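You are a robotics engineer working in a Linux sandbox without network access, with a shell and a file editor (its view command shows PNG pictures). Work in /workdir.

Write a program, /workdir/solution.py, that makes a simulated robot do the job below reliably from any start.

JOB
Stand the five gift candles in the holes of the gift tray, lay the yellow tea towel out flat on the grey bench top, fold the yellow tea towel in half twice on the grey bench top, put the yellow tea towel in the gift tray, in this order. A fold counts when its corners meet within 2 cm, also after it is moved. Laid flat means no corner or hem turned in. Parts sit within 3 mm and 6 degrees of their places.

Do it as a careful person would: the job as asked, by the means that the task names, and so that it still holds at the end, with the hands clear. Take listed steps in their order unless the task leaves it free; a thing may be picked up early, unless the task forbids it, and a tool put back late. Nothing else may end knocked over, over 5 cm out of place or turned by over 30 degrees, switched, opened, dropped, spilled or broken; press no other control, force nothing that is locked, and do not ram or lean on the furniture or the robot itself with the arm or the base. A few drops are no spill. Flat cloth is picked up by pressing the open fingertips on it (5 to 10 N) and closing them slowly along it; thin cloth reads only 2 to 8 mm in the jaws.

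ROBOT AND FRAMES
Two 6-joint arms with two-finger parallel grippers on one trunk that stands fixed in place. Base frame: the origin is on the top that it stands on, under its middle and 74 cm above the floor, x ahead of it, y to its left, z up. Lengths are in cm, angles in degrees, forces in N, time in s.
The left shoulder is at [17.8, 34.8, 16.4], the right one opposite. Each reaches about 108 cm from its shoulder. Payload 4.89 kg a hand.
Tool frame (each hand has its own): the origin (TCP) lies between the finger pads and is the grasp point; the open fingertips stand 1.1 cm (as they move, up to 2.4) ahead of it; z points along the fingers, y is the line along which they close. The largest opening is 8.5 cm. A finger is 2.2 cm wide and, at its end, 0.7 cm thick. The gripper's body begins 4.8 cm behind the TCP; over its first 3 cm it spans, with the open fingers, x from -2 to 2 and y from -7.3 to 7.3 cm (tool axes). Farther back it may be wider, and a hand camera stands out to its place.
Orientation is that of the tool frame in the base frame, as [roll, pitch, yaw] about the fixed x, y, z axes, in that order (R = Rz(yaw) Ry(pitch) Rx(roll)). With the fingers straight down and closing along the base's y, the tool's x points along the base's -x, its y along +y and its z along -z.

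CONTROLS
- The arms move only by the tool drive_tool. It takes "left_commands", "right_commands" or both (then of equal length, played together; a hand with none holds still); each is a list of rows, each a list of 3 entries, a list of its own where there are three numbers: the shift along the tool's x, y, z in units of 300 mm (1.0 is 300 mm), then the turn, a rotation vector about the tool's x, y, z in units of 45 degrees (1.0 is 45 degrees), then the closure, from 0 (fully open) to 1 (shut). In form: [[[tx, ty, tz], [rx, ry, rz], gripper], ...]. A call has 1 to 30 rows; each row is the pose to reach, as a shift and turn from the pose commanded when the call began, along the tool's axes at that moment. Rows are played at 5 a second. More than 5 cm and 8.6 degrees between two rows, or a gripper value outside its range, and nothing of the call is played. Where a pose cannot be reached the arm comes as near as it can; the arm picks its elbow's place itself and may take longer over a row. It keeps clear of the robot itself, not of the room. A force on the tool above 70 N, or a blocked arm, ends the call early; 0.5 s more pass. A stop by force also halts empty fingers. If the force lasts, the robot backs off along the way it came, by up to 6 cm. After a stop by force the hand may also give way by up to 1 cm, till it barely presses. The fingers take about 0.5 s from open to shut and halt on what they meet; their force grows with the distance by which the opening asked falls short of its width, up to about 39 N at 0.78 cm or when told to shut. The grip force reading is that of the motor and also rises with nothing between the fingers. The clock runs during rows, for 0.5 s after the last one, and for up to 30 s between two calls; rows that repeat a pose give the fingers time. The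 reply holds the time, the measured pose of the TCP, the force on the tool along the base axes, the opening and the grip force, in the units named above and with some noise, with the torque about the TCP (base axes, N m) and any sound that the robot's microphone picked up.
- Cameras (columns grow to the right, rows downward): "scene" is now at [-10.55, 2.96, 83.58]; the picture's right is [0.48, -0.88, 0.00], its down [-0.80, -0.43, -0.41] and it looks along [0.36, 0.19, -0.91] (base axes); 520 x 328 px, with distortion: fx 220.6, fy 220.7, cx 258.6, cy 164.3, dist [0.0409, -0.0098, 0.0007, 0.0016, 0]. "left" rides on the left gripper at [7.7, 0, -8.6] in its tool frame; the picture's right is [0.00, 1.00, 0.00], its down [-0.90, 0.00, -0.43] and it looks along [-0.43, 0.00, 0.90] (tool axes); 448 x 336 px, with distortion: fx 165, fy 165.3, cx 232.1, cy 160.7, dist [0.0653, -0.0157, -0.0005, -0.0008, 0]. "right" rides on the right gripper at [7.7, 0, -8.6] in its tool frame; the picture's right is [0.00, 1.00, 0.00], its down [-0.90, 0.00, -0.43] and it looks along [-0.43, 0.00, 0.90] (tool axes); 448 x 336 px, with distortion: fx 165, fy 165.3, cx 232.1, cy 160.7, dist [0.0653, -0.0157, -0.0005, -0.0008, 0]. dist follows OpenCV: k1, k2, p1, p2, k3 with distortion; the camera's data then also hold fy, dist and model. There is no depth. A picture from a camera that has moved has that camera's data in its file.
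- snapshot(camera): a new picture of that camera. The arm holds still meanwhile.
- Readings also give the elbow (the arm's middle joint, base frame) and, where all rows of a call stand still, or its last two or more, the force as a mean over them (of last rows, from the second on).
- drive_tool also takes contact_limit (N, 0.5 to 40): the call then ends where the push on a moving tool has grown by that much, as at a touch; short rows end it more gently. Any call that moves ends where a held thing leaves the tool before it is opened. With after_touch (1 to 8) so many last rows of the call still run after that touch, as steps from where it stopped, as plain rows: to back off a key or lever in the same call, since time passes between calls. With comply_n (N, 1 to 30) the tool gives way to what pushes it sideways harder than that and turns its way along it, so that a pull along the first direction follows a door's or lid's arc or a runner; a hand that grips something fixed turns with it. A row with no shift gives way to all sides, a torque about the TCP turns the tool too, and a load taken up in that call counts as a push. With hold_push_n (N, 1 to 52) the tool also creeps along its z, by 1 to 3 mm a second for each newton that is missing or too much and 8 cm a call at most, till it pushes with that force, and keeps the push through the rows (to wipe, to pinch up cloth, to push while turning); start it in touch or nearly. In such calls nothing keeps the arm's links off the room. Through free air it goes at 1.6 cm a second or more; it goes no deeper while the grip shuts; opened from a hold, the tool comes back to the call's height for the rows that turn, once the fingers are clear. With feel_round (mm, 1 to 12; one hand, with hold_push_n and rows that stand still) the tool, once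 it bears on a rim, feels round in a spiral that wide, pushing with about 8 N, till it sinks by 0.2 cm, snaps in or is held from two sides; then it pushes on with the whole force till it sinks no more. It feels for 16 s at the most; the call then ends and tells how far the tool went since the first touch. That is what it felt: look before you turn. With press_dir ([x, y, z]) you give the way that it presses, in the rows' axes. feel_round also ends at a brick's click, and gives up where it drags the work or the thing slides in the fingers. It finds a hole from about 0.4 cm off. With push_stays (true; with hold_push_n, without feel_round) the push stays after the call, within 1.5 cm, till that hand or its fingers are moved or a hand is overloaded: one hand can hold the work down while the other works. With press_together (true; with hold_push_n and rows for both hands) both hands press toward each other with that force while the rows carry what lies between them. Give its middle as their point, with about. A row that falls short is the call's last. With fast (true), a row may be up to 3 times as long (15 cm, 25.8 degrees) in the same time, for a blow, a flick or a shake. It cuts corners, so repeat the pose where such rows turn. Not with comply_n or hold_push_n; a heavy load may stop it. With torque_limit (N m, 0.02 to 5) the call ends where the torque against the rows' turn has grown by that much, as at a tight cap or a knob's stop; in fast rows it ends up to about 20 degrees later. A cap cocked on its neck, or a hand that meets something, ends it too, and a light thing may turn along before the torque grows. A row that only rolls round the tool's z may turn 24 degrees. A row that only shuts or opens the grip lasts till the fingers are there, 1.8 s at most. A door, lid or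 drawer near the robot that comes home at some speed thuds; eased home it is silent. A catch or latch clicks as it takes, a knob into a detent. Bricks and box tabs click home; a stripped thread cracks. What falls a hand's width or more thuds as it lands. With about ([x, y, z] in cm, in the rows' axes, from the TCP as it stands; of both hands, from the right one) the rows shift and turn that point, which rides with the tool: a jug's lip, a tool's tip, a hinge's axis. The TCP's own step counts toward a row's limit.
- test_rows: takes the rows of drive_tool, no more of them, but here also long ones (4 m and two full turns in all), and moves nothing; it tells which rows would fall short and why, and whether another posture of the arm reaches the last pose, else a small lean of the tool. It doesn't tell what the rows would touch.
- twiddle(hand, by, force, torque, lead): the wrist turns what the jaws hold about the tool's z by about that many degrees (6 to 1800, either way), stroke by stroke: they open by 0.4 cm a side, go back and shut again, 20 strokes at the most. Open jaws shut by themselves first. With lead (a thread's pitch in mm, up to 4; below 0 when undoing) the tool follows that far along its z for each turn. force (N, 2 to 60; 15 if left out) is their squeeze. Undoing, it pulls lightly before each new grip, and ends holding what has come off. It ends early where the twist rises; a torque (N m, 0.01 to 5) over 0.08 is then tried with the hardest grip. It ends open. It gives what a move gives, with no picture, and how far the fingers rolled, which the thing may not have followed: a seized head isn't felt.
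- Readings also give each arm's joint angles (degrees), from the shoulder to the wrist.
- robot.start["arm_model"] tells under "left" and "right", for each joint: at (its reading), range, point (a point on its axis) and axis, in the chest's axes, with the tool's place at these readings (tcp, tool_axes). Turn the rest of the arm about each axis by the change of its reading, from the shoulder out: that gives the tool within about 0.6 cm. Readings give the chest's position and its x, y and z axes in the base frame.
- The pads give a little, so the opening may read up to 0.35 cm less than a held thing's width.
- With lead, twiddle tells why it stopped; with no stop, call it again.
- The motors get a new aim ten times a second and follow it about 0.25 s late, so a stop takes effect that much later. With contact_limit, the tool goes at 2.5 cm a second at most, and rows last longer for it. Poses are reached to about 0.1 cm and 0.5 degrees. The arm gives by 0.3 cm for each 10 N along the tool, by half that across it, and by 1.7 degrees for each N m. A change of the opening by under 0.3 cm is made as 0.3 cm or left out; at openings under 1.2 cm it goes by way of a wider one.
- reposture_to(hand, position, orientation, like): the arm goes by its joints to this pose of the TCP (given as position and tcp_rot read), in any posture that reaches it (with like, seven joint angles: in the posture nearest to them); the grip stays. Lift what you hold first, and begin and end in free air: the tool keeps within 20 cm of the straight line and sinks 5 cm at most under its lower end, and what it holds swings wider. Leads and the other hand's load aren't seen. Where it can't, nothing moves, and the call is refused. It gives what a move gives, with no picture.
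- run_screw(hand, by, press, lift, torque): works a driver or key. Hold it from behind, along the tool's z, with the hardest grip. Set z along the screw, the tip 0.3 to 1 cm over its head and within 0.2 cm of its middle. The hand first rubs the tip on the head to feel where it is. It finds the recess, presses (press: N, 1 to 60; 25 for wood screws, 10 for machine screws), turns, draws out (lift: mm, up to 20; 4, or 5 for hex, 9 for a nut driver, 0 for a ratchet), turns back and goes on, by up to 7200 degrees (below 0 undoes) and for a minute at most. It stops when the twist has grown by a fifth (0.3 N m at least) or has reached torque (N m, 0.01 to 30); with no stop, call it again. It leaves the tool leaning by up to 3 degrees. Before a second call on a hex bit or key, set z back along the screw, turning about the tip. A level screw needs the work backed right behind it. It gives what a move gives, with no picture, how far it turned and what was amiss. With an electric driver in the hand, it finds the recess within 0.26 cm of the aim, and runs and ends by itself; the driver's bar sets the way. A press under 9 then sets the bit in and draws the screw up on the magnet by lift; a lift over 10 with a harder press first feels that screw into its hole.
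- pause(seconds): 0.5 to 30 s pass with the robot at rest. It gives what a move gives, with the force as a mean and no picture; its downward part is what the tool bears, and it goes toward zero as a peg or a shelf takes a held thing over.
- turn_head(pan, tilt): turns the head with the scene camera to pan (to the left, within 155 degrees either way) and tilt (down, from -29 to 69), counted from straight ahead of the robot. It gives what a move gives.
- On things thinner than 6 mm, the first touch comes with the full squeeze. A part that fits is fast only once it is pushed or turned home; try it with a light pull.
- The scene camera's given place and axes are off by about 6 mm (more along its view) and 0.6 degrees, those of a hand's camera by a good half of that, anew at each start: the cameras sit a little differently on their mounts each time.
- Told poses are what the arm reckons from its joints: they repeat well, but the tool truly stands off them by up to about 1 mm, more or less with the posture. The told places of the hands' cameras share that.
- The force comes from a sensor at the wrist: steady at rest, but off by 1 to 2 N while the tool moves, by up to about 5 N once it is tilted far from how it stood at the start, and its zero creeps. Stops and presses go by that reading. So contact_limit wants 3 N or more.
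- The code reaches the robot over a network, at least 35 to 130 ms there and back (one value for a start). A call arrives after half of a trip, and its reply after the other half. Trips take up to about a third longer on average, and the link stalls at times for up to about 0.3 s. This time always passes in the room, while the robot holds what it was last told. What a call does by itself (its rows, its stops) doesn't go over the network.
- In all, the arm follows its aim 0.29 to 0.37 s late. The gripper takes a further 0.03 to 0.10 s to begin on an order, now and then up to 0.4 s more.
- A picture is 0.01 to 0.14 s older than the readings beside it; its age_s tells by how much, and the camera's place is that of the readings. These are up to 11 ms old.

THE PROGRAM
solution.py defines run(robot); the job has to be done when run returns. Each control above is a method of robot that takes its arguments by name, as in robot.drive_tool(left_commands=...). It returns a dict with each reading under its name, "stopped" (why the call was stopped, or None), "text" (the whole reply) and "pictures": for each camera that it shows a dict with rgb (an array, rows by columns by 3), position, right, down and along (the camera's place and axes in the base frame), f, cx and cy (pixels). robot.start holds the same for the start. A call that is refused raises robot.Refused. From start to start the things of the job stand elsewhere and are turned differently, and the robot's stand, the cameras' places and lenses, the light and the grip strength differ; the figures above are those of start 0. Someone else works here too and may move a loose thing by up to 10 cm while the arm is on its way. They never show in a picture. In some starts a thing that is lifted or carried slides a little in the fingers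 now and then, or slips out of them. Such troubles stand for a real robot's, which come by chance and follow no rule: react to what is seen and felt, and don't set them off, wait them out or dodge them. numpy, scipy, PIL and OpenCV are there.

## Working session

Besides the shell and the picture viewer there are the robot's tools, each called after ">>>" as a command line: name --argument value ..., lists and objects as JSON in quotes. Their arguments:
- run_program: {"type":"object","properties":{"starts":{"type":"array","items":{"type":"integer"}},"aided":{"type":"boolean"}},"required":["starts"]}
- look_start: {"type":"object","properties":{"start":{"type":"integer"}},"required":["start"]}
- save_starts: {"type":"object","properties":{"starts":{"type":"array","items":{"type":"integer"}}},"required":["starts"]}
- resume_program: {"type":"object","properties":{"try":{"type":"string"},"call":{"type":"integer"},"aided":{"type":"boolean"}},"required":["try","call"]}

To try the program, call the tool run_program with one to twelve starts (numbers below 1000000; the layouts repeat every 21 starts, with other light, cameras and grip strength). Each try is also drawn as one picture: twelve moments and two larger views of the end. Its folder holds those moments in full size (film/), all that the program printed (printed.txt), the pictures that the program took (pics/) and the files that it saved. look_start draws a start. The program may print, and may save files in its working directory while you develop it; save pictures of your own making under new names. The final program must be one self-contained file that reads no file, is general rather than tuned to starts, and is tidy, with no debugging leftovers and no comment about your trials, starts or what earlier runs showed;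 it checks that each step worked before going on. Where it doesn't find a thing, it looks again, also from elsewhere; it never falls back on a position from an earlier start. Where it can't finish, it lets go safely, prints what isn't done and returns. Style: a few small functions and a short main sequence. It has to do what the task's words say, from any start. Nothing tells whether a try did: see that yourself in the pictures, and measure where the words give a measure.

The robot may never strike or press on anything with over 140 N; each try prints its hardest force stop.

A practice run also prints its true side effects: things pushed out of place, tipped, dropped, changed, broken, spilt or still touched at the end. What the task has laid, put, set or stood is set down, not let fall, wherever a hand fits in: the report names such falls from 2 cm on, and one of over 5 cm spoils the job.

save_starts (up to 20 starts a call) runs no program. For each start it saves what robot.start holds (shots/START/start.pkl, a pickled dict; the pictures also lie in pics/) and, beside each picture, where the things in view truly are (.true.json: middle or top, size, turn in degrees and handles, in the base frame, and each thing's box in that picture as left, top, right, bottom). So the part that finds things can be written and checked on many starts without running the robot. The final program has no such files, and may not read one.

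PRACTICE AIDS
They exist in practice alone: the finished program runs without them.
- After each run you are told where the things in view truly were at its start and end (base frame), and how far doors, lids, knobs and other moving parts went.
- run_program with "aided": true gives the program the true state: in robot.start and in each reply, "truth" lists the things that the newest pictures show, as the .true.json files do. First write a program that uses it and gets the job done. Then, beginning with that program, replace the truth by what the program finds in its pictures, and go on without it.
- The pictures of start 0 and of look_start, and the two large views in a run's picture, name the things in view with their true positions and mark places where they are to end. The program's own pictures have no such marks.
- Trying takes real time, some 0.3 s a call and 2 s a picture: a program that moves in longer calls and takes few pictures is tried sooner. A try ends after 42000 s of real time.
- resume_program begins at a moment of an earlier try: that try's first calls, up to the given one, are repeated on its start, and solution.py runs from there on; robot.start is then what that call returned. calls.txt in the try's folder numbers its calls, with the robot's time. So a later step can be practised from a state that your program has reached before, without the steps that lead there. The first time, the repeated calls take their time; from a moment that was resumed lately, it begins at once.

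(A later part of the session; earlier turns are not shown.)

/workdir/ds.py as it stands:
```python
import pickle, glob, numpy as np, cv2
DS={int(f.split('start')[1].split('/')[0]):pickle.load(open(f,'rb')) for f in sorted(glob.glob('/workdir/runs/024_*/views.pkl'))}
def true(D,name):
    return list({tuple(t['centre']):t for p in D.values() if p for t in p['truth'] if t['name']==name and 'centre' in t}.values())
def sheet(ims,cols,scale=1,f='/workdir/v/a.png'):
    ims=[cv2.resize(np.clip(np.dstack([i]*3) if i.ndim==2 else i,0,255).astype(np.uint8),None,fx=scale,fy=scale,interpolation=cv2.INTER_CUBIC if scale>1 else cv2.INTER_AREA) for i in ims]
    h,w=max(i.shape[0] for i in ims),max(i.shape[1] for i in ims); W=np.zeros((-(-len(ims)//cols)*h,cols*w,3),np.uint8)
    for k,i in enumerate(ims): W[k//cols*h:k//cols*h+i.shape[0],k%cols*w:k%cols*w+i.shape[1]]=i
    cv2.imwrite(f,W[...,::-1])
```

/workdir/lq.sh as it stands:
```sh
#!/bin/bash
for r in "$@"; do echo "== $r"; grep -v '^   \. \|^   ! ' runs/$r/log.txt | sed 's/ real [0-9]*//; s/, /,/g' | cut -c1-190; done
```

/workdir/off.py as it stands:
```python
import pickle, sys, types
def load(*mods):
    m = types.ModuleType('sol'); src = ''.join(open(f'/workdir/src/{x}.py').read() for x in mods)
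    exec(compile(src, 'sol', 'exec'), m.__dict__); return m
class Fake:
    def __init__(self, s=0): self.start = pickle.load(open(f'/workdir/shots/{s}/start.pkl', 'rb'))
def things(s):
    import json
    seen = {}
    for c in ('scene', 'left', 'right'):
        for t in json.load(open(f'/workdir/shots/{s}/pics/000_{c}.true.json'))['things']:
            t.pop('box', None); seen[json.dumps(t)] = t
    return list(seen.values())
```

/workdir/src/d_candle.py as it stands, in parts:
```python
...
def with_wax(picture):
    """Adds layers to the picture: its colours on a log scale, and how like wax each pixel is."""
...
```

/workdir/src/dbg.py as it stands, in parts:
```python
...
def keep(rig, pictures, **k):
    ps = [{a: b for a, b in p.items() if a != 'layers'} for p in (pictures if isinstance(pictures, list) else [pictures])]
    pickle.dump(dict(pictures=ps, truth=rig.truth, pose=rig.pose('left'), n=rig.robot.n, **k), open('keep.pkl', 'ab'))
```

>>> run_program --starts '[24,31,33,34,22]' --aided true

```text
start 24: the program ran to its end; ended at 394 s after 178 calls; force stops 0; side effects: none; picture: runs/025_start24/film.png
truly, at the start (base frame, cm): gift tray middle [29.6, 10.3, 1.5], turned 60.0 degrees; gift candle middle [50.9, 46.9, 3.5], turned 97.0 degrees; gift candle middle [44.4, 37.1, 1.9], turned 2.0 degrees; gift candle middle [37.7, 53.0, 1.9], turned 4.0 degrees; gift candle middle [32.2, 36.6, 1.9], turned -173.0 degrees; gift candle middle [17.4, 30.1, 1.9], turned 87.0 degrees; yellow tea towel middle [35.6, -19.3, 2.1], its own corners [[24.1, -24.8, 0.1], [31.1, -18.0, 0.1], [35.5, -11.6, 4.8], [52.5, -25.8, 0.2]], 24% lying open; grey bench top top [15.7, -10.4, 0.0], turned -90.0 degrees; gift tray top [28.2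, 7.7, 0.5], turned 60.0 degrees; tealight pack middle [49.2, -46.8, 1.0], turned 93.0 degrees; birthday candle pack middle [41.4, -46.8, 0.9], turned 93.0 degrees; matchbox middle [33.8, -46.8, 0.8], turned 93.0 degrees; green mailer right inner wall middle [39.5, -58.6, 0.2], turned to 0.0 degrees (shut 90.0, open 0.0); green mailer right front ear middle [48.6, -66.7, 0.2], turned to -0.0 degrees (shut 90.0, open 0.0); green mailer right wall top middle [39.5, -62.1, 0.2], turned to 0.0 degrees (shut 90.0, open 0.0)
truly, at the end (base frame, cm): gift tray middle [29.5, 9.4, 1.5], turned 57.0 degrees; gift candle middle [40.8, 15.7, 3.1], turned 153.0 degrees; gift candle middle [38.4, 0.8, 2.4], turned -80.0 degrees; gift candle middle [41.1, 15.3, 8.2], turned -141.0 degrees; gift candle middle [42.3, 4.0, 3.7], turned -160.0 degrees; gift candle middle [17.4, 30.1, 1.9], turned 87.0 degrees; yellow tea towel middle [35.6, -19.3, 2.1], its own corners [[24.1, -24.8, 0.1], [31.1, -18.0, 0.1], [35.6, -11.8, 5.1], [52.5, -25.8, 0.2]], 23% lying open; grey bench top top [15.7, -10.4, 0.0], turned -90.0 degrees; gift tray top [27.9, 6.9, 0.5], turned 57.0 degrees; tealight pack middle [49.2, -46.8, 1.0], turned 93.0 degrees; birthday candle pack middle [41.4, -46.8, 0.9], turned 93.0 degrees; green mailer right inner wall middle [39.5, -58.6, 0.2], turned to 0.0 degrees (shut 90.0, open 0.0); green mailer right wall top middle [39.5, -62.1, 0.2], turned to 0.0 degrees (shut 90.0, open 0.0); matchbox middle [33.8, -46.8, 0.8], turned 93.0 degrees; green mailer right front ear middle [48.6, -66.7, 0.2], turned to -0.0 degrees (shut 90.0, open 0.0); green mailer right outer wall middle [39.5, -65.7, 0.2], turned to -0.0 degrees (shut 90.0, open 0.0)
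truly, parts that move: green mailer right inner wall turns from 90 (shut) to 0 (open) degrees: 0 at the start, 0 to 0 on the way, 0 at the end; green mailer right front ear turns from 90 (shut) to 0 (open) degrees: -0 at the start, -0 to -0 on the way, -0 at the end; green mailer right wall top turns from 90 (shut) to 0 (open) degrees: 0 at the start, 0 to 0 on the way, 0 at the end; green mailer right outer wall turns from 90 (shut) to 0 (open) degrees: -0 at the start, -0 to -0 on the way, -0 at the end; green mailer front wall turns from 90 (shut) to 0 (open) degrees: 0 at the start, 0 to 0 on the way, 0 at the end

start 31: the program ran to its end; ended at 438 s after 193 calls; force stops 0; side effects: none; picture: runs/025_start31/film.png
truly, at the start (base frame, cm): gift tray middle [26.8, 16.3, 1.5], turned 12.0 degrees; gift candle middle [48.6, 44.0, 3.5], turned 86.0 degrees; gift candle middle [41.8, 52.4, 1.9], turned -7.0 degrees; gift candle middle [37.2, 38.1, 3.0], turned -165.0 degrees; gift candle middle [17.5, 56.4, 1.9], turned -115.0 degrees; yellow tea towel middle [40.4, -10.0, 2.1], its own corners [[28.6, -13.4, 0.1], [36.1, -7.0, 0.1], [37.3, -2.3, 0.1], [55.2, -20.2, 0.1]], 25% lying open; grey bench top top [15.7, -10.4, 0.0], turned -90.0 degrees; gift tray top [23.9, 15.7, 0.5], turned 12.0 degrees; candle board middle [35.0, 44.9, 0.5], turned 86.0 degrees
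truly, at the end (base frame, cm): gift tray middle [26.1, 16.3, 1.5], turned 12.0 degrees; gift candle middle [38.6, 12.6, 3.1], turned 113.0 degrees; gift candle middle [40.7, 6.0, 3.8], turned 54.0 degrees; gift candle middle [16.5, 1.6, 2.4], turned -168.0 degrees; gift candle middle [36.0, 25.8, 4.1], turned -78.0 degrees; gift candle middle [17.5, 56.4, 1.9], turned -115.0 degrees; yellow tea towel middle [40.4, -10.0, 2.1], its own corners [[28.6, -13.4, 0.1], [36.1, -7.0, 0.1], [37.2, -2.3, 0.1], [55.2, -20.2, 0.1]], 25% lying open; grey bench top top [15.7, -10.4, 0.0], turned -90.0 degrees; gift tray top [23.2, 15.8, 0.5], turned 12.0 degrees; tealight pack middle [49.2, -46.8, 1.0], turned 93.0 degrees; birthday candle pack middle [41.4, -46.8, 0.9], turned 93.0 degrees; green mailer right inner wall middle [39.5, -58.6, 0.2], turned to 0.0 degrees (shut 90.0, open 0.0); green mailer right wall top middle [39.5, -62.1, 0.2], turned to 0.0 degrees (shut 90.0, open 0.0); matchbox middle [33.8, -46.8, 0.8], turned 93.0 degrees; green mailer right front ear middle [48.6, -66.7, 0.2], turned to -0.0 degrees (shut 90.0, open 0.0); green mailer right outer wall middle [39.5, -65.7, 0.2], turned to -0.0 degrees (shut 90.0, open 0.0)
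truly, parts that move: green mailer right inner wall turns from 90 (shut) to 0 (open) degrees: 0 at the start, 0 to 0 on the way, 0 at the end; green mailer right wall top turns from 90 (shut) to 0 (open) degrees: 0 at the start, 0 to 0 on the way, 0 at the end; green mailer right front ear turns from 90 (shut) to 0 (open) degrees: -0 at the start, -0 to -0 on the way, -0 at the end; green mailer right outer wall turns from 90 (shut) to 0 (open) degrees: -0 at the start, -0 to -0 on the way, -0 at the end; green mailer right back ear turns from 90 (shut) to 0 (open) degrees: 0 at the start, 0 to 0 on the way, 0 at the end; green mailer right lid wing turns from 90 (shut) to 0 (open) degrees: 0 at the start, 0 to 0 on the way, 0 at the end

start 33: the program ran to its end; ended at 533 s after 237 calls; force stops 0; side effects: none; picture: runs/025_start33/film.png
truly, at the start (base frame, cm): gift tray middle [31.1, 16.7, 1.5], turned 110.0 degrees; gift candle middle [48.6, 44.9, 3.5], turned 90.0 degrees; gift candle middle [41.8, 44.9, 3.5], turned 90.0 degrees; gift candle middle [35.0, 44.8, 3.5], turned 90.0 degrees; gift candle middle [27.7, 36.9, 1.9], turned -178.0 degrees; gift candle middle [17.5, 47.2, 3.1], turned -131.0 degrees; yellow tea towel middle [34.3, -16.0, 1.7], its own corners [[23.4, -21.2, 0.1], [29.2, -14.3, 0.1], [32.0, 0.5, 0.2], [52.7, -23.8, 0.1]], 30% lying open; grey bench top top [15.7, -10.3, 0.0], turned -90.0 degrees; gift tray top [32.1, 14.0, 0.5], turned 110.0 degrees; tealight pack middle [49.2, -46.8, 1.0], turned 93.0 degrees; green t-shirt middle [15.6, 69.3, 3.6], its own corners (two of the hem, then the upper outer ends) [[23.6, 69.0, 0.3], [16.1, 67.1, 0.2], [13.8, 79.3, 0.1], [21.6, 62.2, 0.3]], the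 middle of its top edge [6.3, 74.7, 0.2], 18% lying open; birthday candle pack middle [41.4, -46.8, 0.9], turned 93.0 degrees; candle board middle [35.0, 44.8, 0.5], turned 90.0 degrees
truly, at the end (base frame, cm): gift tray middle [30.4, 17.0, 1.5], turned 108.0 degrees; gift candle middle [32.6, 29.9, 3.1], turned 125.0 degrees; gift candle middle [26.1, 27.7, 8.2], turned 147.0 degrees; gift candle middle [26.7, 27.9, 3.1], turned 57.0 degrees; gift candle middle [27.7, 36.9, 1.9], turned -178.0 degrees; gift candle middle [17.5, 47.2, 3.1], turned -131.0 degrees; yellow tea towel middle [34.3, -16.0, 1.7], its own corners [[23.4, -21.2, 0.1], [29.2, -14.3, 0.1], [32.0, 0.5, 0.2], [52.7, -23.8, 0.1]], 30% lying open; grey bench top top [15.7, -10.3, 0.0], turned -90.0 degrees; gift tray top [31.3, 14.2, 0.5], turned 108.0 degrees; candle board middle [35.0, 44.8, 0.5], turned 90.0 degrees; tealight pack middle [49.2, -46.8, 1.0], turned 93.0 degrees; birthday candle pack middle [41.4, -46.8, 0.9], turned 93.0 degrees; green mailer right inner wall middle [39.5, -58.6, 0.2], turned to 0.0 degrees (shut 90.0, open 0.0); green mailer right wall top middle [39.5, -62.1, 0.2], turned to 0.0 degrees (shut 90.0, open 0.0); matchbox middle [33.8, -46.8, 0.8], turned 93.0 degrees; green mailer right front ear middle [48.6, -66.7, 0.2], turned to -0.0 degrees (shut 90.0, open 0.0)
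truly, parts that move: green mailer right inner wall turns from 90 (shut) to 0 (open) degrees: 0 at the start, 0 to 0 on the way, 0 at the end; green mailer right front ear turns from 90 (shut) to 0 (open) degrees: -0 at the start, -0 to -0 on the way, -0 at the end; green mailer right outer wall turns from 90 (shut) to 0 (open) degrees: -0 at the start, -0 to -0 on the way, -0 at the end; green mailer right back ear turns from 90 (shut) to 0 (open) degrees: 0 at the start, 0 to 0 on the way, 0 at the end; green mailer right lid wing turns from 90 (shut) to 0 (open) degrees: 0 at the start, 0 to 0 on the way, 0 at the end; green mailer right wall top turns from 90 (shut) to 0 (open) degrees: 0 at the start, 0 to 0 on the way, 0 at the end

start 34: the program ran to its end; ended at 509 s after 239 calls; force stops 0; side effects: none; picture: runs/025_start34/film.png
truly, at the start (base frame, cm): gift tray middle [33.1, 18.2, 1.5], turned 107.0 degrees; gift candle middle [50.0, 41.5, 3.5], turned -55.0 degrees; gift candle middle [41.6, 52.8, 1.9], turned 1.0 degrees; gift candle middle [35.5, 44.2, 3.5], turned 90.0 degrees; gift candle middle [28.7, 44.2, 3.5], turned 90.0 degrees; yellow tea towel middle [35.2, -13.9, 1.9], its own corners [[23.8, -19.1, 0.1], [30.4, -12.2, 0.1], [30.7, -6.3, 0.1], [53.3, -19.6, 0.1]], 26% lying open; grey bench top top [15.7, -10.4, 0.0], turned -90.0 degrees; gift tray top [34.0, 15.4, 0.5], turned 107.0 degrees; candle board middle [35.5, 44.2, 0.5], turned 90.0 degrees; tealight pack middle [49.2, -46.8, 1.0], turned 93.0 degrees; birthday candle pack middle [41.4, -46.8, 0.9], turned 93.0 degrees; matchbox middle [33.8, -46.8, 0.8], turned 93.0 degrees
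truly, at the end (base frame, cm): gift tray middle [33.5, 17.6, 1.5], turned 107.0 degrees; gift candle middle [42.2, 32.2, 3.1], turned -54.0 degrees; gift candle middle [24.3, 26.9, 3.1], turned -42.0 degrees; gift candle middle [36.2, 30.5, 3.1], turned 83.0 degrees; gift candle middle [30.3, 28.7, 3.1], turned 44.0 degrees; gift candle middle [16.4, 52.4, 1.9], turned 38.0 degrees; yellow tea towel middle [35.2, -13.9, 1.9], its own corners [[23.8, -19.1, 0.1], [30.4, -12.2, 0.1], [30.7, -6.3, 0.1], [53.3, -19.6, 0.1]], 26% lying open; grey bench top top [15.7, -10.4, 0.0], turned -90.0 degrees; gift tray top [34.4, 14.9, 0.5], turned 107.0 degrees; candle board middle [35.5, 44.2, 0.5], turned 90.0 degrees; tealight pack middle [49.2, -46.8, 1.0], turned 93.0 degrees; birthday candle pack middle [41.4, -46.8, 0.9], turned 93.0 degrees; green t-shirt middle [15.7, 69.3, 3.6], its own corners (two of the hem, then the upper outer ends) [[23.6, 69.0, 0.3], [16.1, 67.1, 0.2], [13.8, 79.3, 0.1], [21.6, 62.2, 0.3]], the middle of its top edge [6.3, 74.6, 0.2], 18% lying open; green mailer right inner wall middle [39.5, -58.6, 0.2], turned to 0.0 degrees (shut 90.0, open 0.0); green mailer right wall top middle [39.5, -62.1, 0.2], turned to 0.0 degrees (shut 90.0, open 0.0); matchbox middle [33.8, -46.8, 0.8], turned 93.0 degrees
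truly, parts that move: green mailer right inner wall turns from 90 (shut) to 0 (open) degrees: 0 at the start, 0 to 0 on the way, 0 at the end; green mailer right wall top turns from 90 (shut) to 0 (open) degrees: 0 at the start, 0 to 0 on the way, 0 at the end; green mailer right front ear turns from 90 (shut) to 0 (open) degrees: -0 at the start, -0 to -0 on the way, -0 at the end; green mailer right outer wall turns from 90 (shut) to 0 (open) degrees: -0 at the start, -0 to -0 on the way, -0 at the end; green mailer right lid wing turns from 90 (shut) to 0 (open) degrees: 0 at the start, 0 to 0 on the way, 0 at the end; green mailer lid turns from 90 (shut) to 0 (open) degrees: -0 at the start, -0 to -0 on the way, -0 at the end

start 22: the program ran to its end; ended at 546 s after 231 calls; force stops 0; side effects: none; picture: runs/025_start22/film.png
truly, at the start (base frame, cm): gift tray middle [35.3, 21.2, 1.5], turned -86.0 degrees; gift candle middle [49.9, 48.5, 3.5], turned 97.0 degrees; gift candle middle [43.1, 47.7, 3.5], turned 97.0 degrees; gift candle middle [36.4, 46.8, 3.5], turned 97.0 degrees; gift candle middle [29.6, 46.0, 3.5], turned 97.0 degrees; gift candle middle [23.9, 46.5, 3.5], turned 119.0 degrees; yellow tea towel middle [39.0, -8.9, 2.1], its own corners [[28.8, -15.9, 0.1], [33.8, -7.3, 0.1], [34.6, -0.3, 0.9], [53.5, -11.9, 0.1]], 24% lying open; grey bench top top [15.7, -10.3, 0.0], turned -90.0 degrees; gift tray top [35.1, 24.1, 0.5], turned -86.0 degrees; green t-shirt middle [15.6, 69.3, 3.6], its own corners (two of the hem, then the upper outer ends) [[23.6, 69.0, 0.3], [16.1, 67.1, 0.2], [13.8, 79.3, 0.1], [21.6, 62.2, 0.3]], the middle of its top edge [6.3, 74.7, 0.2], 18% lying open; candle board middle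 [36.4, 46.8, 0.5], turned 97.0 degrees
truly, at the end (base frame, cm): gift tray middle [34.8, 20.4, 1.5], turned -85.0 degrees; gift candle middle [29.7, 8.3, 3.1], turned -102.0 degrees; gift candle middle [30.3, 8.2, 8.2], turned -171.0 degrees; gift candle middle [23.9, -1.8, 1.9], turned 171.0 degrees; gift candle middle [36.0, 7.9, 3.9], turned 96.0 degrees; gift candle middle [29.9, 15.3, 2.4], turned 168.0 degrees; yellow tea towel middle [39.0, -8.9, 2.1], its own corners [[28.8, -15.9, 0.1], [33.8, -7.3, 0.1], [34.7, -0.3, 0.8], [53.5, -11.9, 0.1]], 24% lying open; grey bench top top [15.7, -10.3, 0.0], turned -90.0 degrees; gift tray top [34.5, 23.3, 0.5], turned -85.0 degrees; tealight pack middle [49.2, -46.8, 1.0], turned 93.0 degrees; birthday candle pack middle [41.4, -46.8, 0.9], turned 93.0 degrees; green mailer right inner wall middle [39.5, -58.6, 0.2], turned to 0.0 degrees (shut 90.0, open 0.0); green mailer right wall top middle [39.5, -62.1, 0.2], turned to 0.0 degrees (shut 90.0, open 0.0); matchbox middle [33.8, -46.8, 0.8], turned 93.0 degrees; green mailer right front ear middle [48.6, -66.7, 0.2], turned to -0.0 degrees (shut 90.0, open 0.0); green mailer right outer wall middle [39.5, -65.7, 0.2], turned to -0.0 degrees (shut 90.0, open 0.0)
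truly, parts that move: green mailer right inner wall turns from 90 (shut) to 0 (open) degrees: 0 at the start, 0 to 0 on the way, 0 at the end; green mailer right lid wing turns from 90 (shut) to 0 (open) degrees: 0 at the start, 0 to 0 on the way, 0 at the end; green mailer lid turns from 90 (shut) to 0 (open) degrees: -0 at the start, -0 to -0 on the way, -0 at the end; green mailer back wall turns from 90 (shut) to 0 (open) degrees: -0 at the start, -0 to -0 on the way, -0 at the end; green mailer right wall top turns from 90 (shut) to 0 (open) degrees: 0 at the start, 0 to 0 on the way, 0 at the end; green mailer right front ear turns from 90 (shut) to 0 (open) degrees: -0 at the start, -0 to -0 on the way, -0 at the end; green mailer right outer wall turns from 90 (shut) to 0 (open) degrees: -0 at the start, -0 to -0 on the way, -0 at the end
```

```bash
cd /workdir; ./lq.sh 025_start24 025_start31 025_start33 | tr -s ' '
```

```text
== 025_start24
mount {'left': array([-0.07, 0.01, 0.11, 0.14, 0.24, 0.03]),'right': array([-0.2 , 0.36, 0.28,-0.02,-0.18,-0.11])}
# survey 25 45.9 [29.67 10.26] 60.3 0 [0.87 0.85 0.82 0.69 0.64]
plan [50.85 46.87 3.49] 1 hold (0,1.5) 7.5
 pick 27 [ 0.06 -0.02 0.01] 1:0 s0.64 [-0. -0.05 -0.09] 4:0 s0.72
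 close score [0.69]
 goal [40.75 17.18 3.1 ] [0. 0. 1.] [40.75 17.18 5.6 -0. -0. 45. ]
 held 33 [-0.01 -0.05 -0.21] 0:0 s0.00 [-0.07 0.04 0.11] 1:0 s0.60
 hole [ 0. 0.12 -1.1 ] (np.float32(0.30189565),np.float64(0.6717267036437988))
 above 0.15000000000000036 [0.2 0.1 0.4]
# survey 46 85.8 [29.7 10.26] 60.4 0 [0.86 0.86 0.81 0.69]
plan [44.33 37.05 2.14] 86 hold (53,1.5) 6.3
 pick 48 [-0.1 0.07 -0.23] 86:90 s0.81 [-0.02 0.14 -0.16] 85:90 s0.78
 close score [0.89]
 goal [40.77 17.19 3.1 ] [0. 0. 1.] [41.46 17.59 5.2 45.9 26.5 30. ]
 held 54 [ 0.08 -0.01 -0.3 ] 0:5 s0.00 [0.18 0.44 0.97] 15:5 s0.93
 hole [-0.1 -0.78 -1.1 ] (np.float32(0.0028412957),np.float64(-0.0025177001953125))
 above 2.5981849768479517 [2.1 0.2 5.2]
 !! the left tool went since the first touch: [0.29,-0.52,0.01]
# survey 68 146.2 [29.89 9.96] 59.5 0 [0.87 0.85 0.74 0.63]
plan [32.18 36.51 2.02] 88 hold (53,1.5) 6.1
 pick 70 [ 0. 0.03 -0.14] 88:90 s0.85 [-0.07 0.1 -0.1 ] 88:90 s0.84
 close score [0.9]
 goal [41.07 16.72 3.1 ] [0. 0. 1.] [41.76 17.12 5.2 45.9 26.5 30. ]
 held 76 [-0.03 -0.01 -0.18] 0:2 s0.00 [ 0.13 -0.19 0.82] 15:2 s0.92
 hole [-1.34 -0.28 -1.1 ] (np.float32(0.016457368),np.float64(-0.0027031898498535156))
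 above 2.578184976847952 [1.9 0.7 5.1]
 !! the left tool went since the first touch: [0.18,-0.56,0.02]
# survey 90 205.8 [29.84 9.74] 57.7 0 [0.87 0.74]
plan [37.68 52.98 1.93] 87 hold (-53,1.5) 5.4
 pick 92 [ 0.03 0.02 -0.01] 87:90 s0.87 [-0. 0.05 0.12] 92:90 s0.87
 close score [0.88]
 goal [41.22 16.16 3.1 ] [0. 0. 1.] [ 40.53 15.76 5.2 -45.9 -26.5 30. ]
 held 98 [ 0.06 -0.01 0.13] 0:2 s0.00 [-0.04 0.06 -0.11] 6:2 s0.38
 hole [ 0.5 0.2 -1.1] (np.float32(0.11580828),np.float64(0.6335391998291016))
 above 2.8081849768479517 [0.4 2.5 0.2]
 !! the left tool went since the first touch: [-0.17,-0.65,0.01]
# survey 112 265.9 [29.55 9.39] 57.5 0 [0.75 0.54]
TROUBLE no loose candle can be seen and reached
# survey 121 282.1 [29.52 9.38] 57.5 0 [0.74]
TROUBLE no loose candle can be seen and reached
# survey 130 299.2 [29.53 9.37] 57.5 0 [0.73]
TROUBLE no loose candle can be seen and reached
# survey 139 315.7 [29.55 9.37] 57.6 0 [0.75 0.51]
plan [20.09 66.3 3.96] 53 hold (-45,1.5) 5.5
 pick 141 [29.64 20.95 2.14] 53:90 s0.51 [29.3 21.11 1.77] 51:90 s0.32
 close score [-0.01]
TROUBLE the candle is not as it was
# survey 150 337.2 [29.54 9.36] 57.6 0 [0.74]
TROUBLE no loose candle can be seen and reached
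# survey 159 353.7 [29.54 9.37] 57.5 0 [0.76]
TROUBLE no loose candle can be seen and reached
# survey 168 370.1 [29.56 9.36] 57.5 0 [0.74]
TROUBLE no loose candle can be seen and reached
# survey 177 387.6 [29.54 9.36] 57.6 0 [0.78]
TROUBLE no loose candle can be seen and reached
FAILED not all candles stand in their holes
== 025_start31
mount {'left': array([ 0.05,-0.4 , 0.21, 0.02,-0.16, 0.2 ]),'right': array([ 0.17, 0.03, 0.74,-0.11,-0.11, 0.03])}
# survey 25 46.4 [26.72 16.34] 11.8 0 [0.92 0.91 0.88 0.86 0.75]
plan [48.57 43.83 3.51] 1 hold (0,1.5) 7.6
 pick 27 [ 0.06 -0.16 -0.01] 1:0 s0.91 [ 0.06 -0.16 -0.33] 2:0 s0.84
 close score [0.82]
 goal [39.24 12.62 3.1 ] [0. 0. 1.] [39.24 12.62 5.6 -0. -0. 15. ]
 held 33 [ 0.04 -0. -0.4 ] 0:0 s0.00 [0.33 0.03 1.4 ] 24:0 s0.66
 hole [ 0.3 -0.06 -1.1 ] (np.float32(0.3294518),np.float64(0.6589632034301758))
 above 0.33000000000000007 [-0.1 -0.1 1.1]
# survey 46 84.0 [26.7 16.34] 11.8 0 [0.92 0.88 0.86 0.81]
plan [30.11 42.11 3.54] 2 hold (15,1.5) 7.4
 pick 48 [ 0.02 -0.09 -0.04] 2:0 s0.92 [-0.06 -0.14 -0.05] 1:0 s0.91
 close score [0.89]
 goal [39.23 12.62 3.1 ] [0. 0. 1.] [39.48 12.69 5.57 14.49 3.88 15. ]
 held 54 [-0.1 -0.02 -0.05] 0:1 s0.00 [-0.75 0.07 -0.83] 22:1 s0.82
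 hole [ 0.4 0.04 -1.1 ] (np.float32(0.33622864),np.float64(0.0890645980834961))
 above 2.6940741737109315 [ 0.1 -0.1 -0.2]
 !! the left tool went since the first touch: [0.57,-0.12,0.0]
# survey 68 138.8 [26.75 16.28] 11.9 0 [0.89 0.86 0.81 0.56 0.51]
plan [39.74 12.46 7.64] 3 hold (0,1.5) 7.5
 pick 70 [0.23 0.07 0.57] 3:0 s0.56 [ 0.22 -0. 0.34] 7:0 s0.56
 close score [0.69]
 goal [39.28 12.58 3.1 ] [0. 0. 1.] [39.28 12.58 5.6 -0. -0. 15. ]
 held 76 [0.23 0.01 0.3 ] 0:1 s0.00 [ 1.1 0.27 -0.34] 26:1 s0.45
 hole [ 0.1 0.1 -1.1] (np.float32(0.08173296),np.float64(0.4960594177246094))
 above 4.050000000000001 [ 0.9 -0.6 3.2]
 !! the left tool went since the first touch: [0.59,-0.08,0.0]
# survey 90 192.4 [26.77 16.25] 11.9 0 [0.88 0.86 0.79]
plan [37.14 38. 2.75] 53 hold (30,1.5) 7.0
 pick 92 [0.16 0.06 0.09] 53:55 s0.86 [-0.03 -0. -0.14] 52:55 s0.96
 close score [0.96]
 goal [39.3 12.56 3.1 ] [0. 0. 1.] [39.78 12.69 5.47 28.98 7.76 15. ]
 held 98 [ 0.02 0.02 -0.12] 0:2 s0.00 [-0.33 0.12 0.55] 3:2 s0.94
 hole [ 0.36 0.02 -1.1 ] (np.float32(0.047973856),np.float64(-0.024619102478027344))
 above 2.523974596215562 [ 2.8 -0.2 3.8]
 !! the left tool went since the first touch: [0.61,-0.1,-0.01]
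# survey 114 253.1 [26.07 16.36] 11.8 0 [0.88 0.6 ]
plan [18.64 56.01 1.48] 32 hold (-30,1.5) 6.2
 pick 116 [-0.67 1.07 0.17] 32:90 s0.60 [-0.01 1.06 1.13] 31:90 s0.61
 close score [0.17]
TROUBLE the candle is not as it was
# survey 125 274.5 [26.06 16.37] 11.7 0 [0.88 0.82 0.53]
plan [21.97 16.2 3.1 ] 41 hold (-15,1.5) 7.3
 pick 127 [ 0.58 -0.39 -0.5 ] 41:90 s0.53 [ 0.52 -0.17 -0.62] 41:90 s0.49
 close score [0.32]
TROUBLE the candle is not as it was
# survey 138 297.9 [26.14 16.31] 12.1 0 [0.88 0.51]
plan [22.35 16.42 3.34] 40 hold (0,1.5) 6.1
 pick 140 [ 0.49 -0.42 -0.81] 40:90 s0.51 [ 0.18 -0.16 -0.14] 111:90 s0.46
 close score [0.37]
TROUBLE the candle is not as it was
# survey 151 321.3 [26.15 16.29] 12.1 0 [0.88]
plan [41.84 52.26 1.83] 90 hold (-53,1.5) 5.2
 pick 153 [ 0.07 -0.06 0.14] 90:90 s0.88 [-0.08 -0.06 0.29] 92:90 s0.87
 close score [0.89]
 goal [38.69 12.63 3.1 ] [0. 0. 1.] [ 37.92 12.42 5.2 -51.19 -13.72 15. ]
 held 159 [0. 0.02 0.15] 0:2 s0.00 [-0.22 -0.1 0.16] 3:2 s0.39
 hole [ 0.48 0.32 -1.1 ] (np.float32(0.08134201),np.float64(0.6019716262817383))
 above 3.1881849768479524 [-0.8 -1.7 1.3]
 !! the left tool went since the first touch: [-0.12,-0.63,0.01]
# survey 173 380.4 [26.03 16.37] 11.6 0 [0.81 0.52]
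plan [22.22 16.43 3.54] 43 hold (15,1.5) 5.0
 pick 175 [-0.51 0.35 -1.01] 43:90 s0.52 [-0.69 0.46 -0.94] 44:90 s0.79
 close score [0.82]
 goal [38.54 12.6 3.1 ] [0. 0. 1.] [38.79 12.67 5.57 14.49 3.88 15. ]
 held 181 [-0.58 -0.37 -1.35] 0:132 s0.00 [ 1.96 -0.33 -1.81] 7:132 s0.68
 hole [ 0.3 -0.02 -1.1 ] (np.float32(0.22196567),np.float64(0.08070182800292969))
 !! stopped in row 2 (left hand): the held thing left the tool; the commanded pose is now the measured one
 above 2.6940741737109315 [ 0.1 -0.3 3.7]
 !! the left tool went since the first touch: [0.45,0.06,0.0]
FAILED the tray can't be found
== 025_start33
mount {'left': array([ 0.1 , 0.16,-0.35,-0.14, 0.05, 0.21]),'right': array([-0.2 ,-0.07, 0.24,-0.46, 0.32, 0.39])}
# survey 25 48.6 [31.01 16.71] 109.5 0 [0.89 0.89 0.88 0.85 0.84]
plan [41.74 44.8 3.53] 0 hold (0,1.5) 7.4
 pick 27 [ 0.09 -0.07 -0.03] 0:0 s0.89 [ 0.02 -0.07 -0.1 ] 1:0 s0.88
 close score [0.7]
 goal [33.02 29.62 3.1 ] [0. 0. 1.] [ 33.02 29.62 5.6 -0. -0. -60. ]
 held 33 [ 0.09 -0.05 -0.11] 0:0 s0.00 [-1.33 0.14 1.5 ] 19:0 s0.33
 hole [ 0.1 -0.14 -1.1 ] (np.float32(0.22517559),np.float64(0.6438784599304199))
 above 0.1200000000000001 [ 0.4 -0.3 1.1]
# survey 46 89.4 [31.02 16.73] 109.6 0 [0.9 0.88 0.88 0.82 0.63]
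plan [48.53 44.74 3.58] 0 hold (0,1.5) 7.4
 pick 48 [ 0.1 -0.14 -0.08] 0:0 s0.90 [ 0.01 -0.11 -0.12] 2:0 s0.88
 close score [0.78]
 goal [38.85 31.73 3.1 ] [0. 0. 1.] [38.85 31.73 5.6 -0. -0. 15. ]
 held 54 [ 0.01 0.01 -0.11] 0:0 s0.00 [ 1.48 -0.33 -0.84] 29:0 s0.55
 hole [ 0.22 0. -1.1 ] (np.float32(0.32224953),np.float64(0.6560060977935791))
 above 0.08000000000000007 [ 0.4 -0.3 1.5]
# survey 67 128.0 [31.03 16.74] 109.6 0 [0.88 0.84 0.84 0.82 0.67]
plan [34.95 44.84 3.5 ] 1 hold (0,1.5) 7.4
 pick 69 [ 0.04 0.05 -0. ] 1:0 s0.88 [-0.02 0.02 -0.07] 1:0 s0.88
 close score [0.76]
 goal [33.01 29.65 3.1 ] [0. 0. 1.] [33.01 29.65 5.6 -0. -0. 15. ]
 held 75 [ 0.05 0. -0.12] 0:0 s0.00 [ 0.91 -0.25 -0.09] 25:0 s0.56
 hole [ 0.66 -0.28 -1.1 ] (np.float32(0.09979221),np.float64(0.23926877975463867))
 above 2.25 [ 1.7 -0.6 3.7]
 !! the left tool went since the first touch: [-0.47,0.14,-0.01]
# survey 89 183.3 [31.07 16.76] 109.8 0 [0.87 0.82 0.81 0.65 0.64]
plan [32.68 29.72 7.68] 6 hold (15,1.5) 7.3
 pick 91 [-0.08 -0.09 0.51] 6:0 s0.65 [-0.25 0.06 0.19] 14:0 s0.85
 close score [0.9]
 goal [27.17 27.58 3.1 ] [0. 0. 1.] [ 27.36 27.4 5.57 10.61 -10.61 -45. ]
 held 97 [-0.24 0. 0.2 ] 0:14 s0.00 [ 1.15 -0.04 -1.72] 15:14 s0.62
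 hole [ 0.12 -0.16 -1.1 ] (np.float32(0.22144392),np.float64(0.6597445011138916))
 above 1.3540741737109316 [ 0.8 -1. 0.3]
 !! the left tool went since the first touch: [-0.05,0.31,-0.82]
 !! stopped in row 5 (left hand): it sank and bears again,or is held from two sides; the commanded pose is now the measured one
# survey 111 230.3 [30.51 17.78] 110.2 0 [0.88 0.82 0.81 0.69 0.64]
plan [37.9 32.86 3.02] 14 hold (-15,1.5) 7.2
 pick 113 [0.5 0.21 0.08] 14:0 s0.82 [ 0.36 0.15 -0.16] 14:0 s0.79
 close score [0.41]
 goal [38.19 32.84 3.1 ] [0. 0. 1.] [ 38.06 32.62 5.57 -7.5 -12.99 60. ]
 held 119 [ 0.38 0.07 -0.11] 0:14 s0.00 [-0.32 0.08 0.69] 13:14 s0.53
 hole [ 0.26 -0.12 -1.1 ] (np.float32(0.3327588),np.float64(0.6736133098602295))
 above 1.7740741737109316 [-0.4 -0.9 1.4]
 !! the left tool went since the first touch: [-0.15,-0.29,-1.05]
 !! stopped in row 5 (left hand): it sank and bears again,or is held from two sides; the commanded pose is now the measured one
# survey 133 280.4 [30.84 18.29] 110.8 0 [0.88 0.75 0.71 0.65 0.58]
plan [31.75 31.23 2.94] 24 hold (-15,1.5) 7.0
 pick 135 [0.91 0.15 0.31] 24:0 s0.58 [0.62 0.27 0.2 ] 17:0 s0.62
 close score [0.43]
 goal [26.76 29.04 3.1 ] [0. 0. 1.] [ 26.94 28.86 5.57 10.61 -10.61 135. ]
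 held 141 [ 0.62 -0.02 0.03] 0:17 s0.00 [ 0.45 -0.01 2.21] 15:17 s0.49
 hole [-0.2 0.12 -1.1 ] (np.float32(0.12869808),np.float64(0.693228006362915))
 above 2.264074173710932 [-0.9 -1.1 -0.6]
 !! the left tool went since the first touch: [-0.07,-0.63,0.01]
# survey 155 341.1 [30.6 17.65] 109.3 0 [0.83 0.81 0.74 0.71 0.61]
plan [25.98 28.78 6.68] 19 hold (45,1.5) 6.6
 pick 157 [-0.39 -0.33 1.49] 19:0 s0.61 [-0.38 -0.08 0.43] 3:0 s0.73
 close score [0.86]
 goal [26.8 28.5 3.1] [0. 0. 1.] [ 27.3 28. 5.31 31.82 -31.82 -45. ]
 held 163 [-0.37 0.04 0.24] 0:0 s0.00 [0.05 0.19 0.51] 9:0 s0.95
 hole [-0.98 0.84 -1.1 ] (np.float32(0.08044556),np.float64(-0.0903940200805664))
 above 2.5128932188134527 [-0.7 -1.4 -1. ]
 !! the left tool went since the first touch: [-0.11,-0.6,0.01]
# survey 177 400.8 [30.32 16.99] 108.2 0 [0.81 0.78 0.74]
plan [38.14 32.12 3.01] 13 hold (0,1.5) 6.1
 pick 179 [0.43 0.29 0.21] 13:0 s0.81 [0.33 0.19 0.09] 11:0 s0.79
 close score [0.45]
 goal [32.62 29.84 3.1 ] [0. 0. 1.] [ 32.62 29.84 5.6 -0. -0. -60. ]
 held 185 [0.35 0.02 0.03] 0:9 s0.00 [ 0.38 -0.14 -2.78] 41:9 s0.76
 hole [ 0.1 -0.14 -1.1 ] (np.float32(0.21818522),np.float64(0.6818375587463379))
 above 2.860000000000001 [0.8 0.3 5.1]
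 !! the left tool went since the first touch: [-0.1,0.47,-0.04]
# survey 199 455.5 [30.31 17.02] 108.3 0 [0.88 0.8 0.62 0.52 0.5 ]
plan [25.58 63.6 6. ] 52 hold (-15,1.5) 5.9
 pick 201 [10.2 14.88 4.12] 52:22 s0.50 [10.67 15.44 6.01] 50:22 s0.36
 close score [0.29]
TROUBLE the candle is not as it was
# survey 210 477.4 [30.31 17.03] 108.3 0 [0.86 0.8 0.64 0.6 0.53]
plan [22.79 28.23 5.37] 41 hold (-15,1.5) 7.2
 pick 212 [1.71 0.77 3.97] 41:0 s0.64 [1.47 0.61 2.64] 40:0 s0.61
 close score [0.24]
TROUBLE the candle is not as it was
# survey 221 497.6 [30.33 17.01] 108.4 0 [0.81 0.81 0.64 0.62]
plan [22.71 28.47 4.96] 37 hold (0,1.5) 6.0
 pick 223 [4.33 0.29 0.92] 37:0 s0.64 [0.96 0.02 4.23] 42:0 s0.54
 close score [0.35]
TROUBLE the candle is not as it was
# survey 232 517.7 [30.32 17.02] 108.4 0 [0.88 0.81 0.64 0.64]
plan [31.58 29.96 2.81] 25 hold (0,1.5) 5.5
 pick 234 [0.79 0.09 0.7 ] 25:0 s0.64 [0.13 0.21 0.46] 9:0 s0.66
 close score [0.74]
TROUBLE the way to the candle is blocked
FAILED not all candles stand in their holes
```

```bash
cd /workdir && cat >> ds.py <<'E'
def kept(run):
    f=open(f'/workdir/runs/{run}/keep.pkl','rb'); out={}
    while True:
        try: k=pickle.load(f); out[k['n']]=k
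        except EOFError: return out
E
cat > /tmp/v1.py <<'E'
import sys; sys.path.insert(0,'/workdir')
from ds import *
import off
m=off.load('a_core','dbg','b_vision','c_tray','d_candle')
a,b,c=kept('025_start24'),kept('025_start31'),kept('025_start33')
ps=[a[121]['pictures'][1],b[138]['pictures'][1],c[67]['pictures'][1]]
ims=[p['rgb'][:230] for p in ps]+[m.with_wax(p)['layers'][:230,:,3]*255 for p in ps]
ims+=[k['pictures'][0]['rgb'][20:250] for k in (b[33],c[54],c[97],a[54],a[98],b[98])]
sheet(ims,3)
E
python3 /tmp/v1.py; ./lq.sh 025_start34 | tr -s ' ' | grep -v 'goal\|close' | cut -c1-110 | head -60
```

```text
== 025_start34
mount {'left': array([-0.09, 0.03, 0.06,-0.03, 0.01,-0.01]),'right': array([-0.44, 0.24,-0.03, 0.12, 0.44, 0.0
# survey 25 46.4 [33.1 18.21] 106.8 0 [0.89 0.88 0.88 0.87 0.53]
plan [35.51 44.1 3.55] 0 hold (0,1.5) 7.4
 pick 27 [ 0.01 -0.1 -0.05] 0:0 s0.88 [-0.07 -0.14 -0.21] 1:0 s0.89
 held 33 [-0.03 -0.01 -0.34] 0:0 s0.00 [-2.67 0.3 -0.43] 25:0 s0.70
 hole [ 0.18 -0.08 -1.1 ] (np.float32(0.20520878),np.float64(0.6186599731445312))
 above 0.28000000000000025 [ 0.3 -0.1 1.3]
# survey 46 86.3 [33.1 18.22] 106.9 0 [0.9 0.89 0.88 0.68 0.51]
plan [50.03 41.3 3.64] 1 hold (0,1.5) 7.4
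 pick 48 [ 0.03 -0.2 -0.13] 1:0 s0.51 [ 0.07 -0.21 -0.32] 3:0 s0.71
 held 54 [ 0.1 -0.03 -0.25] 0:1 s0.00 [ 0.12 -0.15 1.8 ] 23:1 s0.68
 hole [ 0.22 -0.02 -1.1 ] (np.float32(0.2959664),np.float64(0.6028399467468262))
 above 0.3200000000000003 [0.3 0. 1. ]
# survey 67 124.2 [33.11 18.25] 107.0 0 [0.9 0.89 0.89 0.88 0.79]
plan [28.7 44.05 3.57] 5 hold (15,1.5) 7.2
 pick 69 [ 0.11 -0.11 -0.04] 5:0 s0.89 [ 0.08 -0.14 -0.31] 0:0 s0.87
 held 75 [-0.04 0.04 -0.32] 0:1 s0.00 [ 0.73 -0.31 -1.27] 20:1 s0.70
 hole [ 0.18 -0.1 -1.1 ] (np.float32(0.25130135),np.float64(0.649810791015625))
 above 1.8640741737109314 [-0.3 -0.5 -0.6]
 !! the left tool went since the first touch: [-0.08,-0.63,0.0]
# survey 89 180.5 [33.03 17.82] 107.0 0 [0.9 0.87 0.86 0.65 0.57]
plan [41.51 32.65 2.89] 11 hold (0,1.5) 7.1
 pick 91 [0.21 0.29 0.28] 11:0 s0.90 [0.14 0.18 0.22] 9:0 s0.87
TROUBLE the candle is not as it was
# survey 100 199.3 [33.09 17.83] 107.0 1 [0.91 0.88 0.88 0.8 0.51]
plan [35.25 30.73 2.9 ] 14 hold (-15,1.5) 7.1
 pick 102 [0.45 0.24 0.2 ] 14:0 s0.80 [ 0.25 0.17 -0.01] 10:0 s0.72
 held 108 [ 0.27 -0.01 -0.27] 0:9 s0.00 [-0.34 -0.15 0.49] 5:9 s0.62
 hole [ 0.22 -0.02 -1.1 ] (np.float32(0.3353617),np.float64(0.6690926551818848))
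 above 1.8040741737109318 [ 0.1 -1. 1.4]
 !! the left tool went since the first touch: [0.25,-0.2,-1.15]
 !! stopped in row 5 (left hand): it sank and bears again,or is held from two sides; the commanded pose is now
# survey 122 249.5 [33.49 18.39] 107.1 1 [0.89 0.87 0.83 0.73 0.59]
plan [28.97 29.21 2.8 ] 29 hold (-15,1.5) 6.7
 pick 124 [1.01 0.13 0.57] 29:0 s0.59 [0.66 0.09 0.09] 20:0 s0.56
TROUBLE the candle is not as it was
# survey 133 268.7 [33.52 18.37] 107.1 0 [0.88 0.88 0.87 0.71 0.6 ]
plan [35.34 30.46 3.43] 19 hold (0,1.5) 6.2
 pick 135 [ 0.51 -0.37 0.35] 19:10 s0.71 [ 0.31 -0.3 0.21] 13:10 s0.69
 held 141 [ 0.18 -0.14 -0.02] 0:12 s0.00 [-0.83 0.01 0.75] 13:12 s0.41
 hole [-0.04 -0.58 -1.1 ] (np.float32(0.1851594),np.float64(0.6371192932128906))
 above 1.7600000000000007 [ 0.5 -1.1 0.3]
 !! the left tool went since the first touch: [-0.18,-0.16,-1.58]
 !! stopped in row 5 (left hand): it sank and bears again,or is held from two sides; the commanded pose is now
# survey 155 316.8 [33.37 18.11] 107.1 1 [0.91 0.89 0.88 0.7 0.52]
plan [41.63 52.72 1.79] 88 hold (-53,1.5) 5.2
 pick 157 [ 0.01 -0.03 0.13] 88:90 s0.88 [-0.05 -0.05 0.19] 88:90 s0.88
 held 163 [ 0.04 -0.09 0.13] 0:1 s0.00 [-0.1 -0.32 -0.28] 10:1 s0.21
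 hole [ 0.26 0.46 -1.1 ] (np.float32(0.2457785),np.float64(0.6051993370056152))
 above 1.3881849768479517 [ 0.9 -1.4 0.4]
 !! the left tool went since the first touch: [-0.06,-0.64,-0.01]
# survey 177 378.5 [33.2 17.27] 106.4 1 [0.92 0.89 0.73 0.59]
plan [28.88 28.3 2.83] 29 hold (0,1.5) 5.4
 pick 179 [0.86 0.13 0.77] 29:0 s0.59 [0.16 0.24 0.5 ] 13:0 s0.69
 held 185 [0.28 0.01 0.36] 0:9 s0.00 [-0.21 -0.05 0.81] 3:9 s0.30
 hole [ 0.18 0.48 -1.1 ] (np.float32(0.30764014),np.float64(0.647153377532959))
 above 1.4700000000000006 [ 0.4 -0.4 0.7]
 !! the left tool went since the first touch: [-0.16,0.11,-1.6]
 !! stopped in row 5 (left hand): it sank and bears again,or is held from two sides; the commanded pose is now
```

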